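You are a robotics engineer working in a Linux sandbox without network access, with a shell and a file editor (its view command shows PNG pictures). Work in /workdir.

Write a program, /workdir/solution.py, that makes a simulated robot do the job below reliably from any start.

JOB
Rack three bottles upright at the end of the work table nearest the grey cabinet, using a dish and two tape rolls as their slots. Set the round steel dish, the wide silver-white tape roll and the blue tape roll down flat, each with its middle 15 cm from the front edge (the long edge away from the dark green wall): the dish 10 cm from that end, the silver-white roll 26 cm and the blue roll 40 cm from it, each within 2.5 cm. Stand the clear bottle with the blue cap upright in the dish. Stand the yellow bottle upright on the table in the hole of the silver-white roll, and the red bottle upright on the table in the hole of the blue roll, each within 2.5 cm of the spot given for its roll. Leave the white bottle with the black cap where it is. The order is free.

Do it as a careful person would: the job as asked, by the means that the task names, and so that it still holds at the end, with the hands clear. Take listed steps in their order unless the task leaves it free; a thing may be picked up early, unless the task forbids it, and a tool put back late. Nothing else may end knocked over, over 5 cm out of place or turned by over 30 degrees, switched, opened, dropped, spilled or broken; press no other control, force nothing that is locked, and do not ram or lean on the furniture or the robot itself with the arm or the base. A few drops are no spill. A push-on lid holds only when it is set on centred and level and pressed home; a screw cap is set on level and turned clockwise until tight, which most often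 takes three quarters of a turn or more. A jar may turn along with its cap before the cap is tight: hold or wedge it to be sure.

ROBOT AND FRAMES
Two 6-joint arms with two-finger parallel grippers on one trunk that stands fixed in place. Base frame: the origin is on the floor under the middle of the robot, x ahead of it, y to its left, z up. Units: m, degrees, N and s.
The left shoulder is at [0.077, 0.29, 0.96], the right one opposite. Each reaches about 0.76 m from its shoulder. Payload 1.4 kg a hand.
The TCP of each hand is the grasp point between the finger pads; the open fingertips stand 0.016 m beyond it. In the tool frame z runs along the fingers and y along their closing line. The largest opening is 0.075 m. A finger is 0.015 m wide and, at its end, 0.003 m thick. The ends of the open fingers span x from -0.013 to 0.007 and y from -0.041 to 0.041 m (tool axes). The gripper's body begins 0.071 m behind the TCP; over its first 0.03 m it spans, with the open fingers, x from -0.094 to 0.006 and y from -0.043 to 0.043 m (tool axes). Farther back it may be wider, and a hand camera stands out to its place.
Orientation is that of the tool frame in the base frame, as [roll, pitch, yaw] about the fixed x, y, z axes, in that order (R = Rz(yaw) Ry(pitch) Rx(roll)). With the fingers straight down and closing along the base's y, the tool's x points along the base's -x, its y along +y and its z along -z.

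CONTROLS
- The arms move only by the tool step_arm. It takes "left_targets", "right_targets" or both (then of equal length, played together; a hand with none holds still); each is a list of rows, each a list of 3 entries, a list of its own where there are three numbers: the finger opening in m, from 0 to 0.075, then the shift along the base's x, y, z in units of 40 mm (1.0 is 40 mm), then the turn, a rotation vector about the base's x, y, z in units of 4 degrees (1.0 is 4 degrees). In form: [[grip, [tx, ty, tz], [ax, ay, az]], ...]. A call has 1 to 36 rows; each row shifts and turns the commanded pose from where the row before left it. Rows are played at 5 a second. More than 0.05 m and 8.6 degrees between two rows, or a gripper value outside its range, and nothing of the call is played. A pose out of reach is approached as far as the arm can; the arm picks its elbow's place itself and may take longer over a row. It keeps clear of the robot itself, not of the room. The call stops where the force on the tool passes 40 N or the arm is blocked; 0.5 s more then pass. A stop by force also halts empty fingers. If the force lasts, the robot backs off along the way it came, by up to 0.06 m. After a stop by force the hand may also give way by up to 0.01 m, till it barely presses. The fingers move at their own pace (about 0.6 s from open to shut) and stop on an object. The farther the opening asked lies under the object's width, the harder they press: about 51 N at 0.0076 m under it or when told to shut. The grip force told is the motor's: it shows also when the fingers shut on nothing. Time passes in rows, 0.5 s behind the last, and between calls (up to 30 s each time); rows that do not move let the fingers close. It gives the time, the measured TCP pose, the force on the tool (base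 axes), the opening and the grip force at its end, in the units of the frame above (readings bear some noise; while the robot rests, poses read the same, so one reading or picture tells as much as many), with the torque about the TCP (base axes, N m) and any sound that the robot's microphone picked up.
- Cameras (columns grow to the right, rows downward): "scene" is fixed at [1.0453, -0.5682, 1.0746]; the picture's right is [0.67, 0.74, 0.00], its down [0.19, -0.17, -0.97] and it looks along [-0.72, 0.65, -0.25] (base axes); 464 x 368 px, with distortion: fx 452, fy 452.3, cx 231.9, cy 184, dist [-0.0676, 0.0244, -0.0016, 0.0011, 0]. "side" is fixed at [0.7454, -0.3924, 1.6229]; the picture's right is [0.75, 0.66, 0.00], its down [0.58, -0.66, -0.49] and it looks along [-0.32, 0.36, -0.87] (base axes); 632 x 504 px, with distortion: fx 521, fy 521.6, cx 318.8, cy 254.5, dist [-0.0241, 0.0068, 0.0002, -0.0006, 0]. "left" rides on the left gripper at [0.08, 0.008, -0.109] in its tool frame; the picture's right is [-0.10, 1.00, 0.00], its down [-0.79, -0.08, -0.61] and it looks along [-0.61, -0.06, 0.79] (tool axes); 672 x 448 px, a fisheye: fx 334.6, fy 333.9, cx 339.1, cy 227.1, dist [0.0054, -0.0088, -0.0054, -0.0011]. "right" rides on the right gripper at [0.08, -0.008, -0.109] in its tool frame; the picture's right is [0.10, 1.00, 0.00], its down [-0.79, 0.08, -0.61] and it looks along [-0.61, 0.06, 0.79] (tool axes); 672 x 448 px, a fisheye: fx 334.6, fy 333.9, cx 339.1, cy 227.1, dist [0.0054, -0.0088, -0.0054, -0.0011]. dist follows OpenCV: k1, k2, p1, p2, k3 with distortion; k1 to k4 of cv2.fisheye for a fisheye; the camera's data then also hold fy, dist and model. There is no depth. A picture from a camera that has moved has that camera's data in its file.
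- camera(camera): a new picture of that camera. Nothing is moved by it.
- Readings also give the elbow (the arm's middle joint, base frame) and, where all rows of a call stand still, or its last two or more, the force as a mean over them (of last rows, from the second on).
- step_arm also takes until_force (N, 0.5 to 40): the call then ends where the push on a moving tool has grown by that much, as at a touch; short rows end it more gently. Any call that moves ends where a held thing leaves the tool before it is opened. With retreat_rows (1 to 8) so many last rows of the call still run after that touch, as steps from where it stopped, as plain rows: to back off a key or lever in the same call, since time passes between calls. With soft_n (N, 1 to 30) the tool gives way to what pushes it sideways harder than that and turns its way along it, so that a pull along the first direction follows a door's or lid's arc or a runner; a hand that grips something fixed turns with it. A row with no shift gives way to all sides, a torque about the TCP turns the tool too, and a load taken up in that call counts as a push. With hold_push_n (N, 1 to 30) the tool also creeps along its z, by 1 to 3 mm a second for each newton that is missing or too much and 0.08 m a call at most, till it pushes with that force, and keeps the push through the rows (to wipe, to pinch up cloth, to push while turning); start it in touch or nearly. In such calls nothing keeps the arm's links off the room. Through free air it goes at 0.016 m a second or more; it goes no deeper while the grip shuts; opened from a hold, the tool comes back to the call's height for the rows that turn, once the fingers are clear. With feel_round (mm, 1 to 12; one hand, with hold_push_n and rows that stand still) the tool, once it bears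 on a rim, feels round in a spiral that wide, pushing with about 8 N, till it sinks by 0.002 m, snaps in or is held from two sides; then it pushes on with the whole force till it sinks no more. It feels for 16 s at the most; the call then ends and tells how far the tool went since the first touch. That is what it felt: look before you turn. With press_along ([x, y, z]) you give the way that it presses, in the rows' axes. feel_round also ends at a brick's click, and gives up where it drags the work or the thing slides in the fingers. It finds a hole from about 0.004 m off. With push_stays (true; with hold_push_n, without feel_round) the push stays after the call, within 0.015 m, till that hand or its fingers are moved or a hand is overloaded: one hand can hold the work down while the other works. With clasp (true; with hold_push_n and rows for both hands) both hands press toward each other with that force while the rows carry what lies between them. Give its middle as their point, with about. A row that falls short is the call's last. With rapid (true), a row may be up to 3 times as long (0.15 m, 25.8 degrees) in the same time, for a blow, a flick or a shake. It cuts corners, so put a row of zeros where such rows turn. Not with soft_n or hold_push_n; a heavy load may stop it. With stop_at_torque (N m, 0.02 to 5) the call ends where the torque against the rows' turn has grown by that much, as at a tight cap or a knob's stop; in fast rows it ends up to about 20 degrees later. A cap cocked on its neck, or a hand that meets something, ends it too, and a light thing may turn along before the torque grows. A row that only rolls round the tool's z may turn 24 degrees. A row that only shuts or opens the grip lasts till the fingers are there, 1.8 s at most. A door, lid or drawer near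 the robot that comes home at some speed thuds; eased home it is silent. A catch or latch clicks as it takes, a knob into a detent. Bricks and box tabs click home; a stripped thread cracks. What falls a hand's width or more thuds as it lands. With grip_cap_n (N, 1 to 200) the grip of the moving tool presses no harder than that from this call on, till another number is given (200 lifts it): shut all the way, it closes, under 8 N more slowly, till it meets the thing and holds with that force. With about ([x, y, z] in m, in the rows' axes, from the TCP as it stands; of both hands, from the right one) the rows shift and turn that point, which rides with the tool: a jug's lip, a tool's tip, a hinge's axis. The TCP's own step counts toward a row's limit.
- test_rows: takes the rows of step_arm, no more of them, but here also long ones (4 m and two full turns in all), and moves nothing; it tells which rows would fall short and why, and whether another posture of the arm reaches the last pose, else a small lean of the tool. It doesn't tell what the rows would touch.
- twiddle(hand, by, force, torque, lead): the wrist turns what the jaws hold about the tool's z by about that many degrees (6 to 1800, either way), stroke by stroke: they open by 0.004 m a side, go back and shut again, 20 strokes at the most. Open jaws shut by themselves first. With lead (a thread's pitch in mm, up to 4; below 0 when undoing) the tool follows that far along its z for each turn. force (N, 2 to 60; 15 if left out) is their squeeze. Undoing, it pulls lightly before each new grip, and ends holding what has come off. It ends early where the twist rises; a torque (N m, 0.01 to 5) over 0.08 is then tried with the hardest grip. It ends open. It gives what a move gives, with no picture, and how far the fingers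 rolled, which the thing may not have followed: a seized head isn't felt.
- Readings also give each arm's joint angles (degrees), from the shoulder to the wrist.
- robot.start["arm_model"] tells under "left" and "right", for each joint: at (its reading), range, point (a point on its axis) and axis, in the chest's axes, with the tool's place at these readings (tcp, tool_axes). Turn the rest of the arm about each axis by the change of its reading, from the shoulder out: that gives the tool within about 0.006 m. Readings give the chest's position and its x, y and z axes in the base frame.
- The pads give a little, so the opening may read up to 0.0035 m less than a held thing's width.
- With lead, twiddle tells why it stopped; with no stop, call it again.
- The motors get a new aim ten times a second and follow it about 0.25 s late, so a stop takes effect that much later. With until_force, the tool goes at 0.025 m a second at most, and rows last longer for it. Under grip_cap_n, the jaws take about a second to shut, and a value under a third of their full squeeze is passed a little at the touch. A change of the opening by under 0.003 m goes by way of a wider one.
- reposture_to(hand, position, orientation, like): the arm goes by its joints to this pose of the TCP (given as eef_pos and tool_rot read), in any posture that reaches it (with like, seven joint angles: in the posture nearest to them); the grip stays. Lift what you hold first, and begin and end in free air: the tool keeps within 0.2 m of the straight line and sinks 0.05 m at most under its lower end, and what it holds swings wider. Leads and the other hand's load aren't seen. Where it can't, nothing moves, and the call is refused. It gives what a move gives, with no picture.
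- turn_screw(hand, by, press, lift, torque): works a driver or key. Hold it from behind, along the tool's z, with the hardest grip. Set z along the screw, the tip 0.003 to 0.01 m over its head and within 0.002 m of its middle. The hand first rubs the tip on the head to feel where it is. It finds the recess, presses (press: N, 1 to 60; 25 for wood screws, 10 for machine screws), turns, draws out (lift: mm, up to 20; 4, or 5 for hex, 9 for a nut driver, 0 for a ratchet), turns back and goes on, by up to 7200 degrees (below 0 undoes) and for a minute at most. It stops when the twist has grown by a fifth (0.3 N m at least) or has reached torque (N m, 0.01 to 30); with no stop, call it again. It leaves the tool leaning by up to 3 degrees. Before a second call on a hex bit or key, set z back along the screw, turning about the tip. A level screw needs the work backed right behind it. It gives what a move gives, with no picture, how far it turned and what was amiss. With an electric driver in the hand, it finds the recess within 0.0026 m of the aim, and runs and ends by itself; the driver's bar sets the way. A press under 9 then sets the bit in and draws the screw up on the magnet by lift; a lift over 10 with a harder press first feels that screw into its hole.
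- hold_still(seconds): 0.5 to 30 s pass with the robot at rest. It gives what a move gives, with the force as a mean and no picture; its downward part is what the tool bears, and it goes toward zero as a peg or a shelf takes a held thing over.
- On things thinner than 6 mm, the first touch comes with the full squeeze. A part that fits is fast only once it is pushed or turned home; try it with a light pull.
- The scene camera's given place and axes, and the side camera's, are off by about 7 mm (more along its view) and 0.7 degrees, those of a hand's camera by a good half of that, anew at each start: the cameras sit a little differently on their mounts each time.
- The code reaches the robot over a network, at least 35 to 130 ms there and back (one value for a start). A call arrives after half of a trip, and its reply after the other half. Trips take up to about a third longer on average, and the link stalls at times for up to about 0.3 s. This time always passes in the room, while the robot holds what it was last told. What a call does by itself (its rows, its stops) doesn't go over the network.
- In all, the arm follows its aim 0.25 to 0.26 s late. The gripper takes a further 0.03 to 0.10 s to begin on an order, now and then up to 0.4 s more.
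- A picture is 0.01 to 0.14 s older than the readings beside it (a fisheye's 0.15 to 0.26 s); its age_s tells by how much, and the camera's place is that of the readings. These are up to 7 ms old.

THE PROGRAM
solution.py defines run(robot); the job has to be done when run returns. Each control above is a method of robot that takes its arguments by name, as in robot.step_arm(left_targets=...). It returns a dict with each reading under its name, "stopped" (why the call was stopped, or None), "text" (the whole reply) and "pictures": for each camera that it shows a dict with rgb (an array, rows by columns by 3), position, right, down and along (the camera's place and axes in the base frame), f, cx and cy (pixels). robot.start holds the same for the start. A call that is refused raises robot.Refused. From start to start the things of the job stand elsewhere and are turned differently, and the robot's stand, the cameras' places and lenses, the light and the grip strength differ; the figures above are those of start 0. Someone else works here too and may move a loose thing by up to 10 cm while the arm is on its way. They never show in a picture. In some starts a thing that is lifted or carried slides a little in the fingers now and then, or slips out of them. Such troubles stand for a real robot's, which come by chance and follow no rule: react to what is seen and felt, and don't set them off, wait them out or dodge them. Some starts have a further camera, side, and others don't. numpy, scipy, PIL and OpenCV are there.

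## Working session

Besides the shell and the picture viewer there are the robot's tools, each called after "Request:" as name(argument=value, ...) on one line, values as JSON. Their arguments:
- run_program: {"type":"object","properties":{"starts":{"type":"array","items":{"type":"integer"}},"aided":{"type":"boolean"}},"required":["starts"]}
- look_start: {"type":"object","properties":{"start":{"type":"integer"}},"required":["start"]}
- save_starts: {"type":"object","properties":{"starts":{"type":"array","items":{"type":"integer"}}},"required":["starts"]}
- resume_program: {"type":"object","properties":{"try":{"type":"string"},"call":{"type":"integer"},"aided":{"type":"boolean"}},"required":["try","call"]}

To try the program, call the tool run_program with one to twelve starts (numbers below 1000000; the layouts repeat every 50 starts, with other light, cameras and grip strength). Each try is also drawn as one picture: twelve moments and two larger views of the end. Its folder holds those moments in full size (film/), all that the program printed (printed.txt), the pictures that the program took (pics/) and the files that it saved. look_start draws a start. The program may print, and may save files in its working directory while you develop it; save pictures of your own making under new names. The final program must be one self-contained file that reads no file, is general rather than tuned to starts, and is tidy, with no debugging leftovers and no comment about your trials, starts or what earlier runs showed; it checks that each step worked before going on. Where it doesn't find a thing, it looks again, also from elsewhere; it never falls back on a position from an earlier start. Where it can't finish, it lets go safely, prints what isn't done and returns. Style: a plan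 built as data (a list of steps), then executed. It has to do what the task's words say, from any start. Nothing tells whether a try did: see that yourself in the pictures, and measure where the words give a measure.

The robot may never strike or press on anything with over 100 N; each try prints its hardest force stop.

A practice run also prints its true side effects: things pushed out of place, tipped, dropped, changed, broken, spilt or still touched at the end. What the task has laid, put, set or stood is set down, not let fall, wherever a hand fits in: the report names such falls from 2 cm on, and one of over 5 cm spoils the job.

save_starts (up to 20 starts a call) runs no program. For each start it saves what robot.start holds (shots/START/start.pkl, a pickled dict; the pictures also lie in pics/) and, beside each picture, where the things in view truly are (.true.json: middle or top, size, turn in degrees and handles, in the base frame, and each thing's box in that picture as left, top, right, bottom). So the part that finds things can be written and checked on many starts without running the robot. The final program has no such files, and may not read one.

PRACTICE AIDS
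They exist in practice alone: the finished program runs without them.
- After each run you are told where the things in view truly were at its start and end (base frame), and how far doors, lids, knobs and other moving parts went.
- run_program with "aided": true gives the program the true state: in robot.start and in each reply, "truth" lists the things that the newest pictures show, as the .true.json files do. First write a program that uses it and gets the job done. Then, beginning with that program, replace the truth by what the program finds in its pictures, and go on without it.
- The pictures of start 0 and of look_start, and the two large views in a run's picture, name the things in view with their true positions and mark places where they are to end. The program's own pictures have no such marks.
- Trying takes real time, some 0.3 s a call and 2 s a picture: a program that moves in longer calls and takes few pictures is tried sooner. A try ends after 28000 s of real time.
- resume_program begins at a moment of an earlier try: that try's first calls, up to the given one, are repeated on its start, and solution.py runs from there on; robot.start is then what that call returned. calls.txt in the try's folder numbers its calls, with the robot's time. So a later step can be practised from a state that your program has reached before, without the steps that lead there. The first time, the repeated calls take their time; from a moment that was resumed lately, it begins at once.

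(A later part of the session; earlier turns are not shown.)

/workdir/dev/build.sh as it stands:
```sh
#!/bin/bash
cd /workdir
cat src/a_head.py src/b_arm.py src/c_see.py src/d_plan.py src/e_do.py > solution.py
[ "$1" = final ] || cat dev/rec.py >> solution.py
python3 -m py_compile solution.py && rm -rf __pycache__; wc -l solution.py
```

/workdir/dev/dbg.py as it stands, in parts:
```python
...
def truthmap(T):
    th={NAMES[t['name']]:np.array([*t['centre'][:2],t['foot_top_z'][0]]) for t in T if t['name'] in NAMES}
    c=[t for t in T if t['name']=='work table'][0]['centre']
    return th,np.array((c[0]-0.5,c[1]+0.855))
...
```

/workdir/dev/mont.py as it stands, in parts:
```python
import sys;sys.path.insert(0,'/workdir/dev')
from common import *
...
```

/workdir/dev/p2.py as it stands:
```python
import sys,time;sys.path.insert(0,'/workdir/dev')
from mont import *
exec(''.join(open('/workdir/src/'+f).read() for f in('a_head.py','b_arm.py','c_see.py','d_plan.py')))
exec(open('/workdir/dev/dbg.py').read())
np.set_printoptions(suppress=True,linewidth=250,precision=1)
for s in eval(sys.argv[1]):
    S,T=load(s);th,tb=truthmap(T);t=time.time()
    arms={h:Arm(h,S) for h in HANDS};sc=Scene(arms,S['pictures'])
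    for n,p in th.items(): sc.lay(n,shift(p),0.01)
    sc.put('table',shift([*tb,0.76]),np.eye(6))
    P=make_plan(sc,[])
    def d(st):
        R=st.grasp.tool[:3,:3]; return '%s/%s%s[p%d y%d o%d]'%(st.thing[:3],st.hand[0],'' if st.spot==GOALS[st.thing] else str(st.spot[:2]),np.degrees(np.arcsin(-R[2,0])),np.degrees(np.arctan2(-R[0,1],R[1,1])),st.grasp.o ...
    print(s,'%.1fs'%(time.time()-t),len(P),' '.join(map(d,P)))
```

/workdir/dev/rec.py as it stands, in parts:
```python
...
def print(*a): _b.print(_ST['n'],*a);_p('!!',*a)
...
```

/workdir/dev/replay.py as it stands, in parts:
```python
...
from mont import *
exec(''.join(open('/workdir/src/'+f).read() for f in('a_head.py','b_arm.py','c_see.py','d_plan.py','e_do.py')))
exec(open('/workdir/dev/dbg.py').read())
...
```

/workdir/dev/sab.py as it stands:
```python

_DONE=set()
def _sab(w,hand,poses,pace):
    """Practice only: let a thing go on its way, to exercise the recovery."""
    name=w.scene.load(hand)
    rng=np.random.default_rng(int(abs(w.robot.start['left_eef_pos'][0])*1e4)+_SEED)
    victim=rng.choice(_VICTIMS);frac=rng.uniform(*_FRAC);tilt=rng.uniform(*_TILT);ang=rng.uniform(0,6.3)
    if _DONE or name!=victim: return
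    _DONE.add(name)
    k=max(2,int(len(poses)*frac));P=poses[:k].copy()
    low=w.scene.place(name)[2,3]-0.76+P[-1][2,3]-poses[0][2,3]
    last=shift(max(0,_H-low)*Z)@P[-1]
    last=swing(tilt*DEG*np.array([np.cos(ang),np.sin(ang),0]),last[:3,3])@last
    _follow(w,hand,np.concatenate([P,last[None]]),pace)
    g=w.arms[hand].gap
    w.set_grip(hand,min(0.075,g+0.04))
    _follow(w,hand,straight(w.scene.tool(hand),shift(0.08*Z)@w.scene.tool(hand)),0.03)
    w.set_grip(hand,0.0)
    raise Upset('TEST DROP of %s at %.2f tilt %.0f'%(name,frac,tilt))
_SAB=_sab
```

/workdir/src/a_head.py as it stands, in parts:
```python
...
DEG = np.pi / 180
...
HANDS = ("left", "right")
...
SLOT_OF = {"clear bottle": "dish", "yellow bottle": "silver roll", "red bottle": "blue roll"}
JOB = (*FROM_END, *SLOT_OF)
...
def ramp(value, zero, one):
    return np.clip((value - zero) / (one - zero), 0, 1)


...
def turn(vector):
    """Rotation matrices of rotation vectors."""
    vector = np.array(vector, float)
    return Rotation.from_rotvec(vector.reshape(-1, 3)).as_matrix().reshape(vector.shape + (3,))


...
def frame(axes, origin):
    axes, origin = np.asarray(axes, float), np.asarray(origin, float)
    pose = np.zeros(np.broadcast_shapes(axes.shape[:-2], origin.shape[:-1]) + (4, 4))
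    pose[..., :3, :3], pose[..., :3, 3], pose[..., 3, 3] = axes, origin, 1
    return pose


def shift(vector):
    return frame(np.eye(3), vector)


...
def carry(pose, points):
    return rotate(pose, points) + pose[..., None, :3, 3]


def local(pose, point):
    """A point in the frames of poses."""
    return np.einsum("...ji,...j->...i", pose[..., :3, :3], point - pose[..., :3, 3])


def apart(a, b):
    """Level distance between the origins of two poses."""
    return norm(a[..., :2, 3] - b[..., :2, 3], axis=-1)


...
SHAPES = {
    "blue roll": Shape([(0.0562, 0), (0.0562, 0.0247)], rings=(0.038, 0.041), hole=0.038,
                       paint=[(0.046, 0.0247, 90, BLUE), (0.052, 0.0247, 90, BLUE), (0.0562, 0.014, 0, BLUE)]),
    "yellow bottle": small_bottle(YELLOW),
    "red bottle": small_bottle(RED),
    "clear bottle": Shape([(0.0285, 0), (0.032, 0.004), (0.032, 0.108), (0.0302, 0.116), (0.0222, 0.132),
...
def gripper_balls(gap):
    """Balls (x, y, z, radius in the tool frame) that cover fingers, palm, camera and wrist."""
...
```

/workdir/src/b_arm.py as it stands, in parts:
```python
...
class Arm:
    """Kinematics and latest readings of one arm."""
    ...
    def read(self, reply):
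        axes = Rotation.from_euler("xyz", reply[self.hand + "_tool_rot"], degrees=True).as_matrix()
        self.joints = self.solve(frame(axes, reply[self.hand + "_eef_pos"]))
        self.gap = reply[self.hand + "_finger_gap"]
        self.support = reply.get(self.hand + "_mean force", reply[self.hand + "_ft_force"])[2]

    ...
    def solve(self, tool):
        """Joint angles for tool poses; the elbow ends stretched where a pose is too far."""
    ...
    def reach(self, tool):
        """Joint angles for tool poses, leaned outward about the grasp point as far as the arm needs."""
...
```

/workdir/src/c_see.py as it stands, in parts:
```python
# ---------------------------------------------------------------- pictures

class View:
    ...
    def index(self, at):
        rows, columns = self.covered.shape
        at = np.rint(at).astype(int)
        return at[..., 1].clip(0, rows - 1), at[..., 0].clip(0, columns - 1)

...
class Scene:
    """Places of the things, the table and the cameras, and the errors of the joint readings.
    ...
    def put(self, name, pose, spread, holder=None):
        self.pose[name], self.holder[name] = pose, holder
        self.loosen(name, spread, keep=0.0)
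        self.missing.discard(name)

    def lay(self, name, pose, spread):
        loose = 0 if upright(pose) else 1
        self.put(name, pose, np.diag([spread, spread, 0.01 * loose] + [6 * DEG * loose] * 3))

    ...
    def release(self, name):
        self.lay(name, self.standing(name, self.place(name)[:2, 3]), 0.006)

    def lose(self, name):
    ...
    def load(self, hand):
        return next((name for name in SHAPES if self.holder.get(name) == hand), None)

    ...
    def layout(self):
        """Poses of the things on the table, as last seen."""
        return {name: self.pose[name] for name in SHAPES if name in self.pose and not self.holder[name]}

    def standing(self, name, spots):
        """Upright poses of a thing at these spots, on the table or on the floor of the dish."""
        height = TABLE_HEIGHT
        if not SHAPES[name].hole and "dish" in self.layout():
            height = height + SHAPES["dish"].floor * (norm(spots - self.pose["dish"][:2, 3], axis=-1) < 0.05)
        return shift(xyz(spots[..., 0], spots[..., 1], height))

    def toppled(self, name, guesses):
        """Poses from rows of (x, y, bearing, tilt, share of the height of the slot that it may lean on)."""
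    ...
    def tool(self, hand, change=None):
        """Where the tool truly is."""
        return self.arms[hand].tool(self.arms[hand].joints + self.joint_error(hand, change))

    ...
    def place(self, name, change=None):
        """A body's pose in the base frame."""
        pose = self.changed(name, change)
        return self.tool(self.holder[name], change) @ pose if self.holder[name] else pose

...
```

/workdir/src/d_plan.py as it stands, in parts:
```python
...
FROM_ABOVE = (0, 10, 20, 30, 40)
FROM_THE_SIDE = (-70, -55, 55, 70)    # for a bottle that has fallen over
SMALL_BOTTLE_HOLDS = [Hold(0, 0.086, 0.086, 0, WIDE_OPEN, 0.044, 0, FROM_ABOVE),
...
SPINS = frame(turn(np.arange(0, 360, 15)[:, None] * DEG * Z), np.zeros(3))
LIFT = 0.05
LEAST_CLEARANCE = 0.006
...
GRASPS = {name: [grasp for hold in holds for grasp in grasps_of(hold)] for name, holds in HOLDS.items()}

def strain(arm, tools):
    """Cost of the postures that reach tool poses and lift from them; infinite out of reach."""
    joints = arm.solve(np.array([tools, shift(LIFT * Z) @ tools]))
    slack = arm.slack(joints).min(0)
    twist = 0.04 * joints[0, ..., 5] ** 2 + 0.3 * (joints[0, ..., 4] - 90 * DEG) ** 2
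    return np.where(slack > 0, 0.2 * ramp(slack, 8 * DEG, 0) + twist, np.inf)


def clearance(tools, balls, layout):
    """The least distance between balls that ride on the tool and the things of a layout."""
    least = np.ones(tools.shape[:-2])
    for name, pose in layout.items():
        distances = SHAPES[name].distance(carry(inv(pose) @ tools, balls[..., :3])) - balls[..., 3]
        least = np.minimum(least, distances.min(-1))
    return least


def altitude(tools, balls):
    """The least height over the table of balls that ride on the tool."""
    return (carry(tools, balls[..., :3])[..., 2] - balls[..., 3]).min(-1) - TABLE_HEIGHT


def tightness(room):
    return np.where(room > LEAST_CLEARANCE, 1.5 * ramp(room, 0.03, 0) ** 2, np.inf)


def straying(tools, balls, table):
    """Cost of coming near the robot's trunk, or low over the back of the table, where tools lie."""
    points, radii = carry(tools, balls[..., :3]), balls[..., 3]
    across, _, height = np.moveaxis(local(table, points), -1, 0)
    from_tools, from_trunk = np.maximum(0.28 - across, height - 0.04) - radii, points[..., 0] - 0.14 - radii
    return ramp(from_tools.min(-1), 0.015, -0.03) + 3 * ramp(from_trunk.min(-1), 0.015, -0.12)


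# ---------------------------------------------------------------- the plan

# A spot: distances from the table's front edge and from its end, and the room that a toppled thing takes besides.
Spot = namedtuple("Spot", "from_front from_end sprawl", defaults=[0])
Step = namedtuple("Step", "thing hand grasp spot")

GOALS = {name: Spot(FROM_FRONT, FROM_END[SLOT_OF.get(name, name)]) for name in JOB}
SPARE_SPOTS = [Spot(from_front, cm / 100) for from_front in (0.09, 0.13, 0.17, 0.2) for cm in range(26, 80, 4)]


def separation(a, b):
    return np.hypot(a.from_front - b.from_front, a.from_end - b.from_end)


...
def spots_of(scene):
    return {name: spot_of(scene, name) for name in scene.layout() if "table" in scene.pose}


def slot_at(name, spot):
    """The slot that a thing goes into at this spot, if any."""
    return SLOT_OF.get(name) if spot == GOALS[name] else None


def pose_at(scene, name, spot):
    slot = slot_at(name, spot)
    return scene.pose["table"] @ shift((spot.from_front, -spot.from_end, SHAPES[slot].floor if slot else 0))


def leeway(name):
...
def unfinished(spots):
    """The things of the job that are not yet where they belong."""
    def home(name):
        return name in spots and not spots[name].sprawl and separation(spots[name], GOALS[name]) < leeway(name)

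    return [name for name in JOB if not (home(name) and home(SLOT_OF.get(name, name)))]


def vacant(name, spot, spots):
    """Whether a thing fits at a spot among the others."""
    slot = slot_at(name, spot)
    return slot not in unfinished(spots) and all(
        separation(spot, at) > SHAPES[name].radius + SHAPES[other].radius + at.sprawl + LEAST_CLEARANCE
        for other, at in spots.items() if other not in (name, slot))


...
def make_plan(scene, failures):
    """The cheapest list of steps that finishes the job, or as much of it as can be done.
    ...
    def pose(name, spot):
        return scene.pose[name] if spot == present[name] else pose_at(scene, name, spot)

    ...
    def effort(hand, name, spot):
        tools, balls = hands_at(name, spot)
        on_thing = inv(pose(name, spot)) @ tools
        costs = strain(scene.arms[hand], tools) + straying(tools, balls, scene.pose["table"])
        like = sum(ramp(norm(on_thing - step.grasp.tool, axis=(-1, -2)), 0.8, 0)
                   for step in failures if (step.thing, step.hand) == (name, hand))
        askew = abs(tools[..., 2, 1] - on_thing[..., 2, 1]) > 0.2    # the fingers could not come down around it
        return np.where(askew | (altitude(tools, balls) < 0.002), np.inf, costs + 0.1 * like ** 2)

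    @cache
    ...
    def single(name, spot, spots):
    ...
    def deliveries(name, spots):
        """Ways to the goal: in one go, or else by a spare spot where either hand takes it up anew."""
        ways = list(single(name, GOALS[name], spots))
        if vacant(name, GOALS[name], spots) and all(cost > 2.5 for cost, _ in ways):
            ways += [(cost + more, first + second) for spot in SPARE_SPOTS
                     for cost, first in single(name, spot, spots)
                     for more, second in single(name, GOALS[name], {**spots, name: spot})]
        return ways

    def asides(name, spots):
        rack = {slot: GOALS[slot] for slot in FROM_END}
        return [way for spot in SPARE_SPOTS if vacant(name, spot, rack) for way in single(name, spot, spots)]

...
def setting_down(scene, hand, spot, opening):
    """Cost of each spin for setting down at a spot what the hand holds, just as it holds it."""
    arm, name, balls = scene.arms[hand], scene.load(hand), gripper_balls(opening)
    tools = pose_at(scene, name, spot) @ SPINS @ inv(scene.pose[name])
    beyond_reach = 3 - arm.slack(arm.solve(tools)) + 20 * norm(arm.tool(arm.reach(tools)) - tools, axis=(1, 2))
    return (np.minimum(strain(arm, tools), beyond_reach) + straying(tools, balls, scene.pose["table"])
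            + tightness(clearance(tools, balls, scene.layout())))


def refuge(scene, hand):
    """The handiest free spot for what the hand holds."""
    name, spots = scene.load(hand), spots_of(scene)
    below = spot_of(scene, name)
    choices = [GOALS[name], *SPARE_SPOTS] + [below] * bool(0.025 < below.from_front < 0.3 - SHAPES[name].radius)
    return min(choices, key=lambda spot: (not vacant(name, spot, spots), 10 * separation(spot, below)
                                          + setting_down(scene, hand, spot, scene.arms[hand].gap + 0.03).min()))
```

```bash
cd /workdir && export OMP_NUM_THREADS=1 OPENBLAS_NUM_THREADS=1; cat > dev/p3.py <<'EOF'
# planner coverage: toppled bottle / moved thing at a random stage of the job
import sys,time;sys.path.insert(0,'/workdir/dev')
from mont import *
src=''.join(open('/workdir/src/'+f).read() for f in('a_head.py','b_arm.py','c_see.py','d_plan.py'))
exec(src)
np.set_printoptions(suppress=True,linewidth=250,precision=2)
mode=sys.argv[1];N=int(sys.argv[2]);rng=np.random.default_rng(1);ok=0;tot=0;tmax=0
for k in range(N):
    s=k%36;S,T=load(s);th,tb=truthmap(T)
    arms={h:Arm(h,S) for h in HANDS};sc=Scene(arms,S['pictures'])
    for n,p in th.items(): sc.lay(n,shift(p),0.01)
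    sc.put('table',shift([*tb,0.76]),np.eye(6))
    P=make_plan(sc,[])
    victim=rng.choice(list(SLOT_OF) if mode=='top' else JOB)
    for st in P:
        if st.thing==victim: break
        sc.lay(st.thing,pose_at(sc,st.thing,st.spot),0.01)
    p0=sc.pose[victim][:2,3].copy();g=pose_at(sc,victim,GOALS[victim])[:2,3]
    for _ in range(200):
        b=rng.uniform(0,6.283);d=np.array([np.cos(b),np.sin(b)])
        if mode=='top': pose=sc.toppled(victim,np.array([*(p0+rng.uniform(0,0.5)*(g-p0)+0.07*d),b,90*DEG,0]))
        else: pose=shift([*(p0+rng.uniform(0.04,0.1)*d),0.76])
        sh=carry(pose,SHAPES[victim].shell)
        if local(sc.pose['table'],sh.mean(0))[0]>0.02 and all((apart(shift(sh),q)-SHAPES[o].radius).min()>0.004 and apart(pose,q)>SHAPES[victim].radius for o,q in sc.layout().items() if o!=victim): break
    sc.lay(victim,pose,0.01);t=time.time()
    P=make_plan(sc,[]);tmax=max(tmax,time.time()-t)
    spots=spots_of(sc);at=spots[victim]
    for st in P: spots[st.thing]=st.spot
    good=not unfinished(spots);ok+=good;tot+=1
    if not good: print(k,s,victim,np.array(at),'tab',tb,'bearing %.0f'%np.degrees(b),unfinished(spots))
print(ok,tot,'tmax %.1f'%tmax)
EOF
(python3 dev/p3.py top 72 > /tmp/a.txt &  python3 dev/p3.py mov 108 > /tmp/b.txt; wait); cat /tmp/a.txt /tmp/b.txt
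```

```text
Traceback (most recent call last):
  File "/workdir/dev/p3.py", line 9, in <module>
    s=k%36;S,T=load(s);th,tb=truthmap(T)
                             ^^^^^^^^
NameError: name 'truthmap' is not defined
Traceback (most recent call last):
  File "/workdir/dev/p3.py", line 9, in <module>
    s=k%36;S,T=load(s);th,tb=truthmap(T)
                             ^^^^^^^^
NameError: name 'truthmap' is not defined
```

```bash
cd /workdir && export OMP_NUM_THREADS=1 OPENBLAS_NUM_THREADS=1; sed -i "s|^exec(src)|exec(src);exec(open('/workdir/dev/dbg.py').read())|" dev/p3.py
(python3 dev/p3.py top 72 > /tmp/a.txt &  python3 dev/p3.py mov 108 > /tmp/b.txt; wait); cat /tmp/a.txt /tmp/b.txt
```

```text
0 0 yellow bottle [0.14 0.42 0.07] tab [0.38 0.43] bearing 342 ['blue roll', 'yellow bottle', 'red bottle']
1 1 yellow bottle [0.13 0.4  0.07] tab [0.33 0.43] bearing 342 ['blue roll', 'yellow bottle', 'red bottle']
6 6 yellow bottle [0.09 0.51 0.07] tab [0.33 0.48] bearing 270 ['blue roll', 'yellow bottle', 'red bottle']
12 12 yellow bottle [0.09 0.45 0.07] tab [0.33 0.43] bearing 330 ['blue roll', 'yellow bottle', 'red bottle']
13 13 yellow bottle [0.16 0.39 0.07] tab [0.33 0.38] bearing 22 ['blue roll', 'yellow bottle', 'red bottle']
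17 17 clear bottle [0.14 0.22 0.09] tab [0.38 0.43] bearing 29 ['silver roll', 'blue roll', 'clear bottle', 'yellow bottle', 'red bottle']
18 18 red bottle [0.13 0.58 0.07] tab [0.38 0.48] bearing 316 ['red bottle']
24 24 yellow bottle [0.15 0.38 0.07] tab [0.33 0.43] bearing 9 ['blue roll', 'yellow bottle', 'red bottle']
25 25 yellow bottle [0.17 0.39 0.07] tab [0.28 0.38] bearing 331 ['blue roll', 'yellow bottle', 'red bottle']
29 29 red bottle [0.14 0.55 0.07] tab [0.38 0.38] bearing 2 ['red bottle']
34 34 red bottle [0.12 0.56 0.07] tab [0.33 0.43] bearing 359 ['red bottle']
42 6 yellow bottle [0.16 0.38 0.07] tab [0.33 0.48] bearing 28 ['blue roll', 'yellow bottle', 'red bottle']
48 12 red bottle [0.16 0.48 0.07] tab [0.33 0.43] bearing 356 ['red bottle']
50 14 yellow bottle [0.13 0.38 0.07] tab [0.33 0.48] bearing 6 ['blue roll', 'yellow bottle', 'red bottle']
51 15 yellow bottle [0.14 0.41 0.07] tab [0.33 0.43] bearing 350 ['blue roll', 'yellow bottle', 'red bottle']
52 16 yellow bottle [0.09 0.5  0.07] tab [0.38 0.43] bearing 326 ['blue roll', 'yellow bottle', 'red bottle']
55 19 yellow bottle [0.15 0.37 0.07] tab [0.33 0.43] bearing 10 ['blue roll', 'yellow bottle', 'red bottle']
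60 24 clear bottle [0.13 0.37 0.09] tab [0.33 0.43] bearing 343 ['silver roll', 'blue roll', 'clear bottle', 'yellow bottle', 'red bottle']
62 26 yellow bottle [0.15 0.42 0.07] tab [0.28 0.48] bearing 17 ['blue roll', 'yellow bottle', 'red bottle']
64 28 yellow bottle [0.14 0.45 0.07] tab [0.33 0.43] bearing 8 ['blue roll', 'yellow bottle', 'red bottle']
69 33 yellow bottle [0.1  0.36 0.07] tab [0.33 0.43] bearing 29 ['blue roll', 'yellow bottle', 'red bottle']
70 34 yellow bottle [0.06 0.5  0.07] tab [0.33 0.43] bearing 297 ['blue roll', 'yellow bottle', 'red bottle']
50 72 tmax 1.9
108 108 tmax 0.7
```

```bash
cd /workdir && export OMP_NUM_THREADS=1 OPENBLAS_NUM_THREADS=1; python3 - <<'EOF'
p='src/d_plan.py';s=open(p).read()
s=s.replace("FROM_THE_SIDE = (-70, -55, 55, 70) ","FROM_THE_SIDE = (-85, -70, -55, 55, 70, 80, 90) ")
old=s[s.index('def strain'):s.index('def clearance')]
new='''def strain(arm, tools):
    """Cost of the postures that reach tool poses and lift from them; infinite out of reach."""
    joints = arm.solve(np.array([tools, shift(LIFT * Z) @ tools]))
    slack = arm.slack(joints)
    cramp = 0.2 * ramp(slack.min(0), 8 * DEG, 0) + 2 * (slack[1] < 0)
    twist = 0.04 * joints[0, ..., 5] ** 2 + 0.3 * (joints[0, ..., 4] - 90 * DEG) ** 2
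    return np.where(slack[0] > 0, cramp + twist, np.inf)


'''
open(p,'w').write(s.replace(old,new))
EOF
(python3 dev/p3.py top 144 > /tmp/a.txt &  python3 dev/p2.py "range(36)" > /tmp/b.txt; wait); cat /tmp/a.txt; awk '{print $3}' /tmp/b.txt | sort | uniq -c
```

```text
0 0 yellow bottle [0.14 0.42 0.07] tab [0.38 0.43] bearing 342 ['blue roll', 'yellow bottle', 'red bottle']
1 1 yellow bottle [0.13 0.4  0.07] tab [0.33 0.43] bearing 342 ['blue roll', 'yellow bottle', 'red bottle']
6 6 yellow bottle [0.09 0.51 0.07] tab [0.33 0.48] bearing 270 ['blue roll', 'yellow bottle', 'red bottle']
13 13 yellow bottle [0.16 0.39 0.07] tab [0.33 0.38] bearing 22 ['blue roll', 'yellow bottle', 'red bottle']
17 17 clear bottle [0.14 0.22 0.09] tab [0.38 0.43] bearing 29 ['silver roll', 'blue roll', 'clear bottle', 'yellow bottle', 'red bottle']
18 18 red bottle [0.13 0.58 0.07] tab [0.38 0.48] bearing 316 ['red bottle']
24 24 yellow bottle [0.15 0.38 0.07] tab [0.33 0.43] bearing 9 ['blue roll', 'yellow bottle', 'red bottle']
25 25 yellow bottle [0.17 0.39 0.07] tab [0.28 0.38] bearing 331 ['blue roll', 'yellow bottle', 'red bottle']
29 29 red bottle [0.14 0.55 0.07] tab [0.38 0.38] bearing 2 ['red bottle']
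42 6 yellow bottle [0.16 0.38 0.07] tab [0.33 0.48] bearing 28 ['blue roll', 'yellow bottle', 'red bottle']
48 12 red bottle [0.16 0.48 0.07] tab [0.33 0.43] bearing 356 ['red bottle']
51 15 yellow bottle [0.14 0.41 0.07] tab [0.33 0.43] bearing 350 ['blue roll', 'yellow bottle', 'red bottle']
55 19 yellow bottle [0.15 0.37 0.07] tab [0.33 0.43] bearing 10 ['blue roll', 'yellow bottle', 'red bottle']
60 24 clear bottle [0.13 0.37 0.09] tab [0.33 0.43] bearing 343 ['silver roll', 'blue roll', 'clear bottle', 'yellow bottle', 'red bottle']
64 28 yellow bottle [0.14 0.45 0.07] tab [0.33 0.43] bearing 8 ['blue roll', 'yellow bottle', 'red bottle']
70 34 yellow bottle [0.06 0.5  0.07] tab [0.33 0.43] bearing 297 ['blue roll', 'yellow bottle', 'red bottle']
73 1 yellow bottle [0.14 0.39 0.07] tab [0.33 0.43] bearing 330 ['blue roll', 'yellow bottle', 'red bottle']
78 6 red bottle [0.13 0.54 0.07] tab [0.33 0.48] bearing 348 ['red bottle']
81 9 yellow bottle [0.15 0.37 0.07] tab [0.33 0.43] bearing 341 ['blue roll', 'yellow bottle', 'red bottle']
84 12 red bottle [0.14 0.5  0.07] tab [0.33 0.43] bearing 1 ['red bottle']
85 13 red bottle [0.15 0.49 0.07] tab [0.33 0.38] bearing 21 ['red bottle']
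93 21 clear bottle [0.17 0.33 0.09] tab [0.33 0.48] bearing 329 ['silver roll', 'blue roll', 'clear bottle', 'yellow bottle', 'red bottle']
101 29 clear bottle [0.12 0.23 0.09] tab [0.38 0.38] bearing 355 ['silver roll', 'blue roll', 'clear bottle', 'yellow bottle', 'red bottle']
107 35 clear bottle [0.19 0.24 0.09] tab [0.33 0.48] bearing 357 ['silver roll', 'blue roll', 'clear bottle', 'yellow bottle', 'red bottle']
112 4 yellow bottle [0.18 0.38 0.07] tab [0.33 0.43] bearing 330 ['blue roll', 'yellow bottle', 'red bottle']
113 5 yellow bottle [0.12 0.42 0.07] tab [0.33 0.43] bearing 330 ['blue roll', 'yellow bottle', 'red bottle']
118 10 red bottle [0.15 0.52 0.07] tab [0.33 0.43] bearing 347 ['red bottle']
124 16 clear bottle [0.12 0.22 0.09] tab [0.38 0.43] bearing 7 ['silver roll', 'clear bottle', 'yellow bottle']
129 21 red bottle [0.12 0.53 0.07] tab [0.33 0.48] bearing 9 ['red bottle']
135 27 yellow bottle [0.19 0.35 0.07] tab [0.38 0.43] bearing 348 ['blue roll', 'yellow bottle', 'red bottle']
137 29 clear bottle [0.13 0.24 0.09] tab [0.38 0.38] bearing 325 ['silver roll', 'blue roll', 'clear bottle', 'yellow bottle', 'red bottle']
143 35 yellow bottle [0.14 0.39 0.07] tab [0.33 0.48] bearing 27 ['blue roll', 'yellow bottle', 'red bottle']
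112 144 tmax 2.7
     30 6
      6 7
```

```bash
cd /workdir && export OMP_NUM_THREADS=1 OPENBLAS_NUM_THREADS=1; cat >> dev/p3.py <<'EOF'
if len(sys.argv)>3:
  n=victim;P=sc.pose[n];print({k:np.array(v[:2]) for k,v in spots_of(sc).items()})
  for hand in HANDS:
   for g in GRASPS[n]:
    if g.cost<1: continue
    out=[]
    for pose in (P,pose_at(sc,n,GOALS[n])):
        tools=pose@SPINS@g.tool;balls=gripper_balls(g.opening);on=SPINS@g.tool
        ok=abs(tools[...,2,1]-on[...,2,1])<=0.2
        st=strain(sc.arms[hand],tools);al=altitude(tools,balls);cl=clearance(tools,balls,{k:v for k,v in sc.layout().items() if k!=n})
        m=ok&(al>0.002)
        out.append('ok %d reach %d room %s slack %.0f'%(m.sum(),(m&(st<9)).sum(),(cl[m].max()*1e3).round() if m.any() else None,np.degrees(sc.arms[hand].slack(sc.arms[hand].solve(tools))[m].max()) if m.any() else -99))
        if pose is P and m.any(): out.append(str(np.degrees(sc.arms[hand].solve(tools[m][0])).round()))
    print(hand,'p%d h%.0f'%(np.degrees(np.arcsin(-g.tool[2,0])),g.tool[2,3]*1e3),out)
EOF
python3 dev/p3.py top 2 x
```

```text
0 0 yellow bottle [0.14 0.42 0.07] tab [0.38 0.43] bearing 342 ['blue roll', 'yellow bottle', 'red bottle']
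1 1 yellow bottle [0.13 0.4  0.07] tab [0.33 0.43] bearing 342 ['blue roll', 'yellow bottle', 'red bottle']
0 2 tmax 2.4
{'blue roll': array([0.2 , 0.69]), 'yellow bottle': array([0.13, 0.4 ]), 'red bottle': array([0.02, 0.57]), 'clear bottle': array([0.15, 0.1 ]), 'white bottle': array([0.12, 0.81]), 'silver roll': array([0.15, 0.26]), 'dish': array([0.15, 0.1 ])}
left p-84 h80 ['ok 2 reach 0 room 36.0 slack -49', '[  30.   52.   73.   57.   78. -169.]', 'ok 0 reach 0 room None slack -99']
left p-70 h80 ['ok 2 reach 0 room 40.0 slack -51', '[  29.   74.   31.   93.   76. -174.]', 'ok 24 reach 3 room 6.0 slack 17']
left p-55 h80 ['ok 2 reach 0 room 44.0 slack -53', '[  29.   85.   14.  115.   75. -178.]', 'ok 24 reach 5 room 15.0 slack 29']
left p55 h80 ['ok 2 reach 0 room 47.0 slack -25', '[ 28.  90.  14. 110.  75.   2.]', 'ok 24 reach 12 room 19.0 slack 38']
left p70 h80 ['ok 2 reach 0 room 46.0 slack -16', '[28. 87. 14. 98. 76.  6.]', 'ok 24 reach 11 room 21.0 slack 28']
left p79 h80 ['ok 2 reach 0 room 44.0 slack -16', '[28. 84. 14. 90. 77.  8.]', 'ok 0 reach 0 room None slack -99']
left p90 h80 ['ok 2 reach 0 room 43.0 slack -3', '[29. 77. 27. 75. 79. 11.]', 'ok 0 reach 0 room None slack -99']
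left p-84 h122 ['ok 2 reach 0 room 55.0 slack -51', '[  29.   64.   51.   68.   78. -170.]', 'ok 24 reach 0 room 11.0 slack -8']
left p-70 h122 ['ok 2 reach 0 room 63.0 slack -52', '[  28.   83.   14.  101.   76. -174.]', 'ok 24 reach 3 room 30.0 slack 15']
left p-55 h122 ['ok 2 reach 0 room 69.0 slack -54', '[  28.   86.   14.  115.   75. -179.]', 'ok 24 reach 5 room 52.0 slack 29']
left p55 h122 ['ok 2 reach 0 room 74.0 slack -25', '[ 28.  90.  14. 110.  75.   1.]', 'ok 24 reach 12 room 62.0 slack 41']
left p70 h122 ['ok 2 reach 0 room 74.0 slack -16', '[28. 87. 14. 98. 76.  5.]', 'ok 24 reach 11 room 64.0 slack 29']
left p79 h122 ['ok 2 reach 0 room 74.0 slack -16', '[28. 85. 14. 90. 77.  7.]', 'ok 24 reach 9 room 59.0 slack 23']
left p90 h122 ['ok 2 reach 0 room 71.0 slack -16', '[28. 83. 14. 81. 79. 10.]', 'ok 24 reach 2 room 45.0 slack 3']
right p-84 h80 ['ok 2 reach 0 room 36.0 slack -8', '[  43.   83.   14.   96.   91. -118.]', 'ok 0 reach 0 room None slack -99']
right p-70 h80 ['ok 2 reach 0 room 40.0 slack -16', '[  39.   84.   14.  103.   79. -123.]', 'ok 24 reach 0 room 6.0 slack -16']
right p-55 h80 ['ok 2 reach 0 room 44.0 slack -23', '[  35.   85.   14.  111.   69. -129.]', 'ok 24 reach 0 room 15.0 slack -7']
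right p55 h80 ['ok 2 reach 0 room 47.0 slack -16', '[ 29.  90.  14. 108.  72.  46.]', 'ok 24 reach 7 room 19.0 slack 49']
right p70 h80 ['ok 2 reach 0 room 46.0 slack -16', '[ 32.  87.  14. 101.  82.  51.]', 'ok 24 reach 8 room 21.0 slack 54']
right p79 h80 ['ok 2 reach 0 room 44.0 slack -16', '[34. 85. 14. 96. 89. 53.]', 'ok 0 reach 0 room None slack -99']
right p90 h80 ['ok 2 reach 0 room 43.0 slack -16', '[36. 84. 14. 92. 97. 55.]', 'ok 0 reach 0 room None slack -99']
right p-84 h122 ['ok 2 reach 0 room 55.0 slack -12', '[  39.   83.   14.   95.   92. -122.]', 'ok 24 reach 0 room 11.0 slack -16']
right p-70 h122 ['ok 2 reach 0 room 63.0 slack -18', '[  35.   84.   14.  103.   80. -126.]', 'ok 24 reach 0 room 30.0 slack -16']
right p-55 h122 ['ok 2 reach 0 room 69.0 slack -26', '[  32.   86.   14.  112.   70. -132.]', 'ok 24 reach 0 room 52.0 slack -7']
right p55 h122 ['ok 2 reach 0 room 74.0 slack -17', '[ 27.  90.  14. 109.  73.  44.]', 'ok 24 reach 7 room 62.0 slack 46']
right p70 h122 ['ok 2 reach 0 room 74.0 slack -16', '[ 29.  87.  14. 101.  83.  48.]', 'ok 24 reach 8 room 64.0 slack 60']
right p79 h122 ['ok 2 reach 0 room 74.0 slack -16', '[31. 85. 14. 96. 90. 50.]', 'ok 24 reach 9 room 59.0 slack 44']
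right p90 h122 ['ok 2 reach 0 room 71.0 slack -16', '[33. 84. 14. 91. 97. 52.]', 'ok 24 reach 9 room 45.0 slack 29']
```

```bash
cd /workdir && export OMP_NUM_THREADS=1 OPENBLAS_NUM_THREADS=1; cp -r src /tmp/src_v2; python3 - <<'EOF'
p='src/d_plan.py';s=open(p).read()
def rep(a,b):
    global s
    assert s.count(a)==1,(s.count(a),a);s=s.replace(a,b)
rep("FROM_THE_SIDE = (-85, -70, -55, 55, 70, 80, 90) ","FROM_THE_SIDE = (-90, -70, -55, 55, 70, 85, 100, 115) ")
rep('''    return ramp(from_tools.min(-1), 0.015, -0.03) + 3 * ramp(from_trunk.min(-1), 0.015, -0.12)
''','''    return ramp(from_tools.min(-1), 0.015, -0.03) + 3 * ramp(from_trunk.min(-1), 0.015, -0.12)


def fouling(tools, balls, pose):
    """Infinite where the hand would meet the table, or have one finger under the thing at this pose."""
    askew = abs(tools[..., 2, 1] - (inv(pose) @ tools)[..., 2, 1]) > 0.3
    return np.where(askew | (altitude(tools, balls) < 0.002), np.inf, 0)
''')
rep('''def separation(a, b):''','''def spare_spots(name, lying):
    sprawls = (0, SHAPES[name].height / 2) if lying and name in SLOT_OF else (0,)
    return [Spot(from_front, cm / 100, sprawl)
            for sprawl in sprawls for from_front in (0.09, 0.13, 0.17, 0.2) for cm in range(26, 80, 4)]


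def separation(a, b):''')
rep('''SPARE_SPOTS = [Spot(from_front, cm / 100) for from_front in (0.09, 0.13, 0.17, 0.2) for cm in range(26, 80, 4)]
''','')
rep('''    slot = slot_at(name, spot)
    return scene.pose["table"] @ shift((spot.from_front, -spot.from_end, SHAPES[slot].floor if slot else 0))
''','''    """How a thing is put at a spot: upright, or lying with its cap toward the front edge."""
    slot, shape = slot_at(name, spot), SHAPES[name]
    pose = scene.pose["table"] @ shift((spot.from_front, -spot.from_end, SHAPES[slot].floor if slot else 0))
    return pose @ frame(turn(-90 * DEG * Y), shape.radius * Z) @ shift(-shape.middle) if spot.sprawl else pose
''')
rep('''    slot = slot_at(name, spot)
    return slot not in unfinished(spots) and all(
        separation(spot, at) > SHAPES[name].radius + SHAPES[other].radius + at.sprawl + LEAST_CLEARANCE
''','''    slot, own = slot_at(name, spot), SHAPES[name].radius + spot.sprawl
    return slot not in unfinished(spots) and all(
        separation(spot, at) > own + SHAPES[other].radius + at.sprawl + LEAST_CLEARANCE
''')
rep('''        on_thing = inv(pose(name, spot)) @ tools
        costs = strain(scene.arms[hand], tools) + straying(tools, balls, scene.pose["table"])
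        like = sum(ramp(norm(on_thing - step.grasp.tool, axis=(-1, -2)), 0.8, 0)
                   for step in failures if (step.thing, step.hand) == (name, hand))
        askew = abs(tools[..., 2, 1] - on_thing[..., 2, 1]) > 0.2    # the fingers could not come down around it
        return np.where(askew | (altitude(tools, balls) < 0.002), np.inf, costs + 0.1 * like ** 2)
''','''        like = sum(ramp(norm(tools - pose(name, spot) @ step.grasp.tool, axis=(-1, -2)), 0.8, 0)
                   for step in failures if (step.thing, step.hand) == (name, hand))
        return (strain(scene.arms[hand], tools) + straying(tools, balls, scene.pose["table"])
                + fouling(tools, balls, pose(name, spot)) + 0.1 * like ** 2)
''')
rep("for spot in SPARE_SPOTS\n                     for cost, first","for spot in spare_spots(name, spots[name].sprawl)\n                     for cost, first")
rep('''        return [way for spot in SPARE_SPOTS if vacant(name, spot, rack) for way in single(name, spot, spots)]''',
'''        return [way for spot in spare_spots(name, False) if vacant(name, spot, rack)
                for way in single(name, spot, spots)]''')
rep('''    tools = pose_at(scene, name, spot) @ SPINS @ inv(scene.pose[name])
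''','''    pose = pose_at(scene, name, spot)
    tools = pose @ SPINS @ inv(scene.pose[name])
''')
rep('''            + tightness(clearance(tools, balls, scene.layout())))
''','''            + np.minimum(fouling(tools, balls, pose), 20) + tightness(clearance(tools, balls, scene.layout())))
''')
old=s[s.index('    choices = [GOALS[name], *SPARE_SPOTS]'):]
rep(old,'''    choices = [GOALS[name], *spare_spots(name, True)]
    choices += [below] * bool(0.025 < below.from_front < 0.3 - SHAPES[name].radius)

    def trouble(spot):
        handling = setting_down(scene, hand, spot, scene.arms[hand].gap + 0.03).min()
        return not vacant(name, spot, spots), handling + 10 * separation(spot, below) + 50 * spot.sprawl

    return min(choices, key=trouble)
''')
open(p,'w').write(s)
p='src/c_see.py';s=open(p).read()
rep('''        self.lay(name, self.standing(name, self.place(name)[:2, 3]), 0.006)
''','''        pose = self.place(name)
        lying = pose[2, 2] < np.cos(60 * DEG)
        self.lay(name, pose if lying else self.standing(name, pose[:2, 3]), 0.006)
        if lying:
            self.strayed.add(name)
''')
open(p,'w').write(s)
EOF
python3 dev/p3.py top 144
```

```text
0 0 yellow bottle [0.14 0.42 0.07] tab [0.38 0.43] bearing 342 ['blue roll', 'yellow bottle', 'red bottle']
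1 1 yellow bottle [0.13 0.4  0.07] tab [0.33 0.43] bearing 342 ['blue roll', 'yellow bottle', 'red bottle']
13 13 yellow bottle [0.16 0.39 0.07] tab [0.33 0.38] bearing 22 ['blue roll', 'yellow bottle', 'red bottle']
17 17 clear bottle [0.14 0.22 0.09] tab [0.38 0.43] bearing 29 ['silver roll', 'blue roll', 'clear bottle', 'yellow bottle', 'red bottle']
24 24 yellow bottle [0.15 0.38 0.07] tab [0.33 0.43] bearing 9 ['blue roll', 'yellow bottle', 'red bottle']
29 29 red bottle [0.14 0.55 0.07] tab [0.38 0.38] bearing 2 ['red bottle']
48 12 red bottle [0.16 0.48 0.07] tab [0.33 0.43] bearing 356 ['red bottle']
50 14 yellow bottle [0.13 0.38 0.07] tab [0.33 0.48] bearing 6 ['blue roll', 'yellow bottle', 'red bottle']
51 15 yellow bottle [0.14 0.41 0.07] tab [0.33 0.43] bearing 350 ['blue roll', 'yellow bottle', 'red bottle']
55 19 yellow bottle [0.15 0.37 0.07] tab [0.33 0.43] bearing 10 ['blue roll', 'yellow bottle', 'red bottle']
64 28 yellow bottle [0.14 0.45 0.07] tab [0.33 0.43] bearing 8 ['blue roll', 'yellow bottle', 'red bottle']
78 6 red bottle [0.13 0.54 0.07] tab [0.33 0.48] bearing 348 ['red bottle']
81 9 yellow bottle [0.15 0.37 0.07] tab [0.33 0.43] bearing 341 ['blue roll', 'yellow bottle', 'red bottle']
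84 12 red bottle [0.14 0.5  0.07] tab [0.33 0.43] bearing 1 ['red bottle']
85 13 red bottle [0.15 0.49 0.07] tab [0.33 0.38] bearing 21 ['red bottle']
106 34 red bottle [0.1  0.53 0.07] tab [0.33 0.43] bearing 33 ['red bottle']
107 35 clear bottle [0.19 0.24 0.09] tab [0.33 0.48] bearing 357 ['silver roll', 'blue roll', 'clear bottle', 'yellow bottle', 'red bottle']
118 10 red bottle [0.15 0.52 0.07] tab [0.33 0.43] bearing 347 ['red bottle']
129 21 red bottle [0.12 0.53 0.07] tab [0.33 0.48] bearing 9 ['red bottle']
135 27 yellow bottle [0.19 0.35 0.07] tab [0.38 0.43] bearing 348 ['blue roll', 'yellow bottle', 'red bottle']
124 144 tmax 3.3
```

```bash
cd /workdir && export OMP_NUM_THREADS=1 OPENBLAS_NUM_THREADS=1; sed -i 's/frame(turn(-90 \* DEG \* Y), shape.radius \* Z)/frame(turn(-90 * DEG * X), shape.radius * Z)/; s/lying with its cap toward the front edge/lying along the front edge/' src/d_plan.py; python3 dev/p3.py top 144
```

```text
17 17 clear bottle [0.14 0.22 0.09] tab [0.38 0.43] bearing 29 ['silver roll', 'blue roll', 'clear bottle', 'yellow bottle', 'red bottle']
85 13 red bottle [0.15 0.49 0.07] tab [0.33 0.38] bearing 21 ['red bottle']
135 27 yellow bottle [0.19 0.35 0.07] tab [0.38 0.43] bearing 348 ['blue roll', 'yellow bottle', 'red bottle']
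141 144 tmax 3.2
```

```bash
cd /workdir && sed -i 's/ang=rng.uniform(0,6.3)/ang=rng.uniform(*_ANG)*DEG/' dev/sab.py && dev/build.sh; cat dev/sab.py >> solution.py; cat >> solution.py <<'EOF'
_VICTIMS=['clear bottle','yellow bottle','red bottle'];_FRAC=(0.15,0.4);_TILT=(28,32);_H=0.02;_SEED=0;_ANG=(60,120)
EOF
```

```text
1618 solution.py
```

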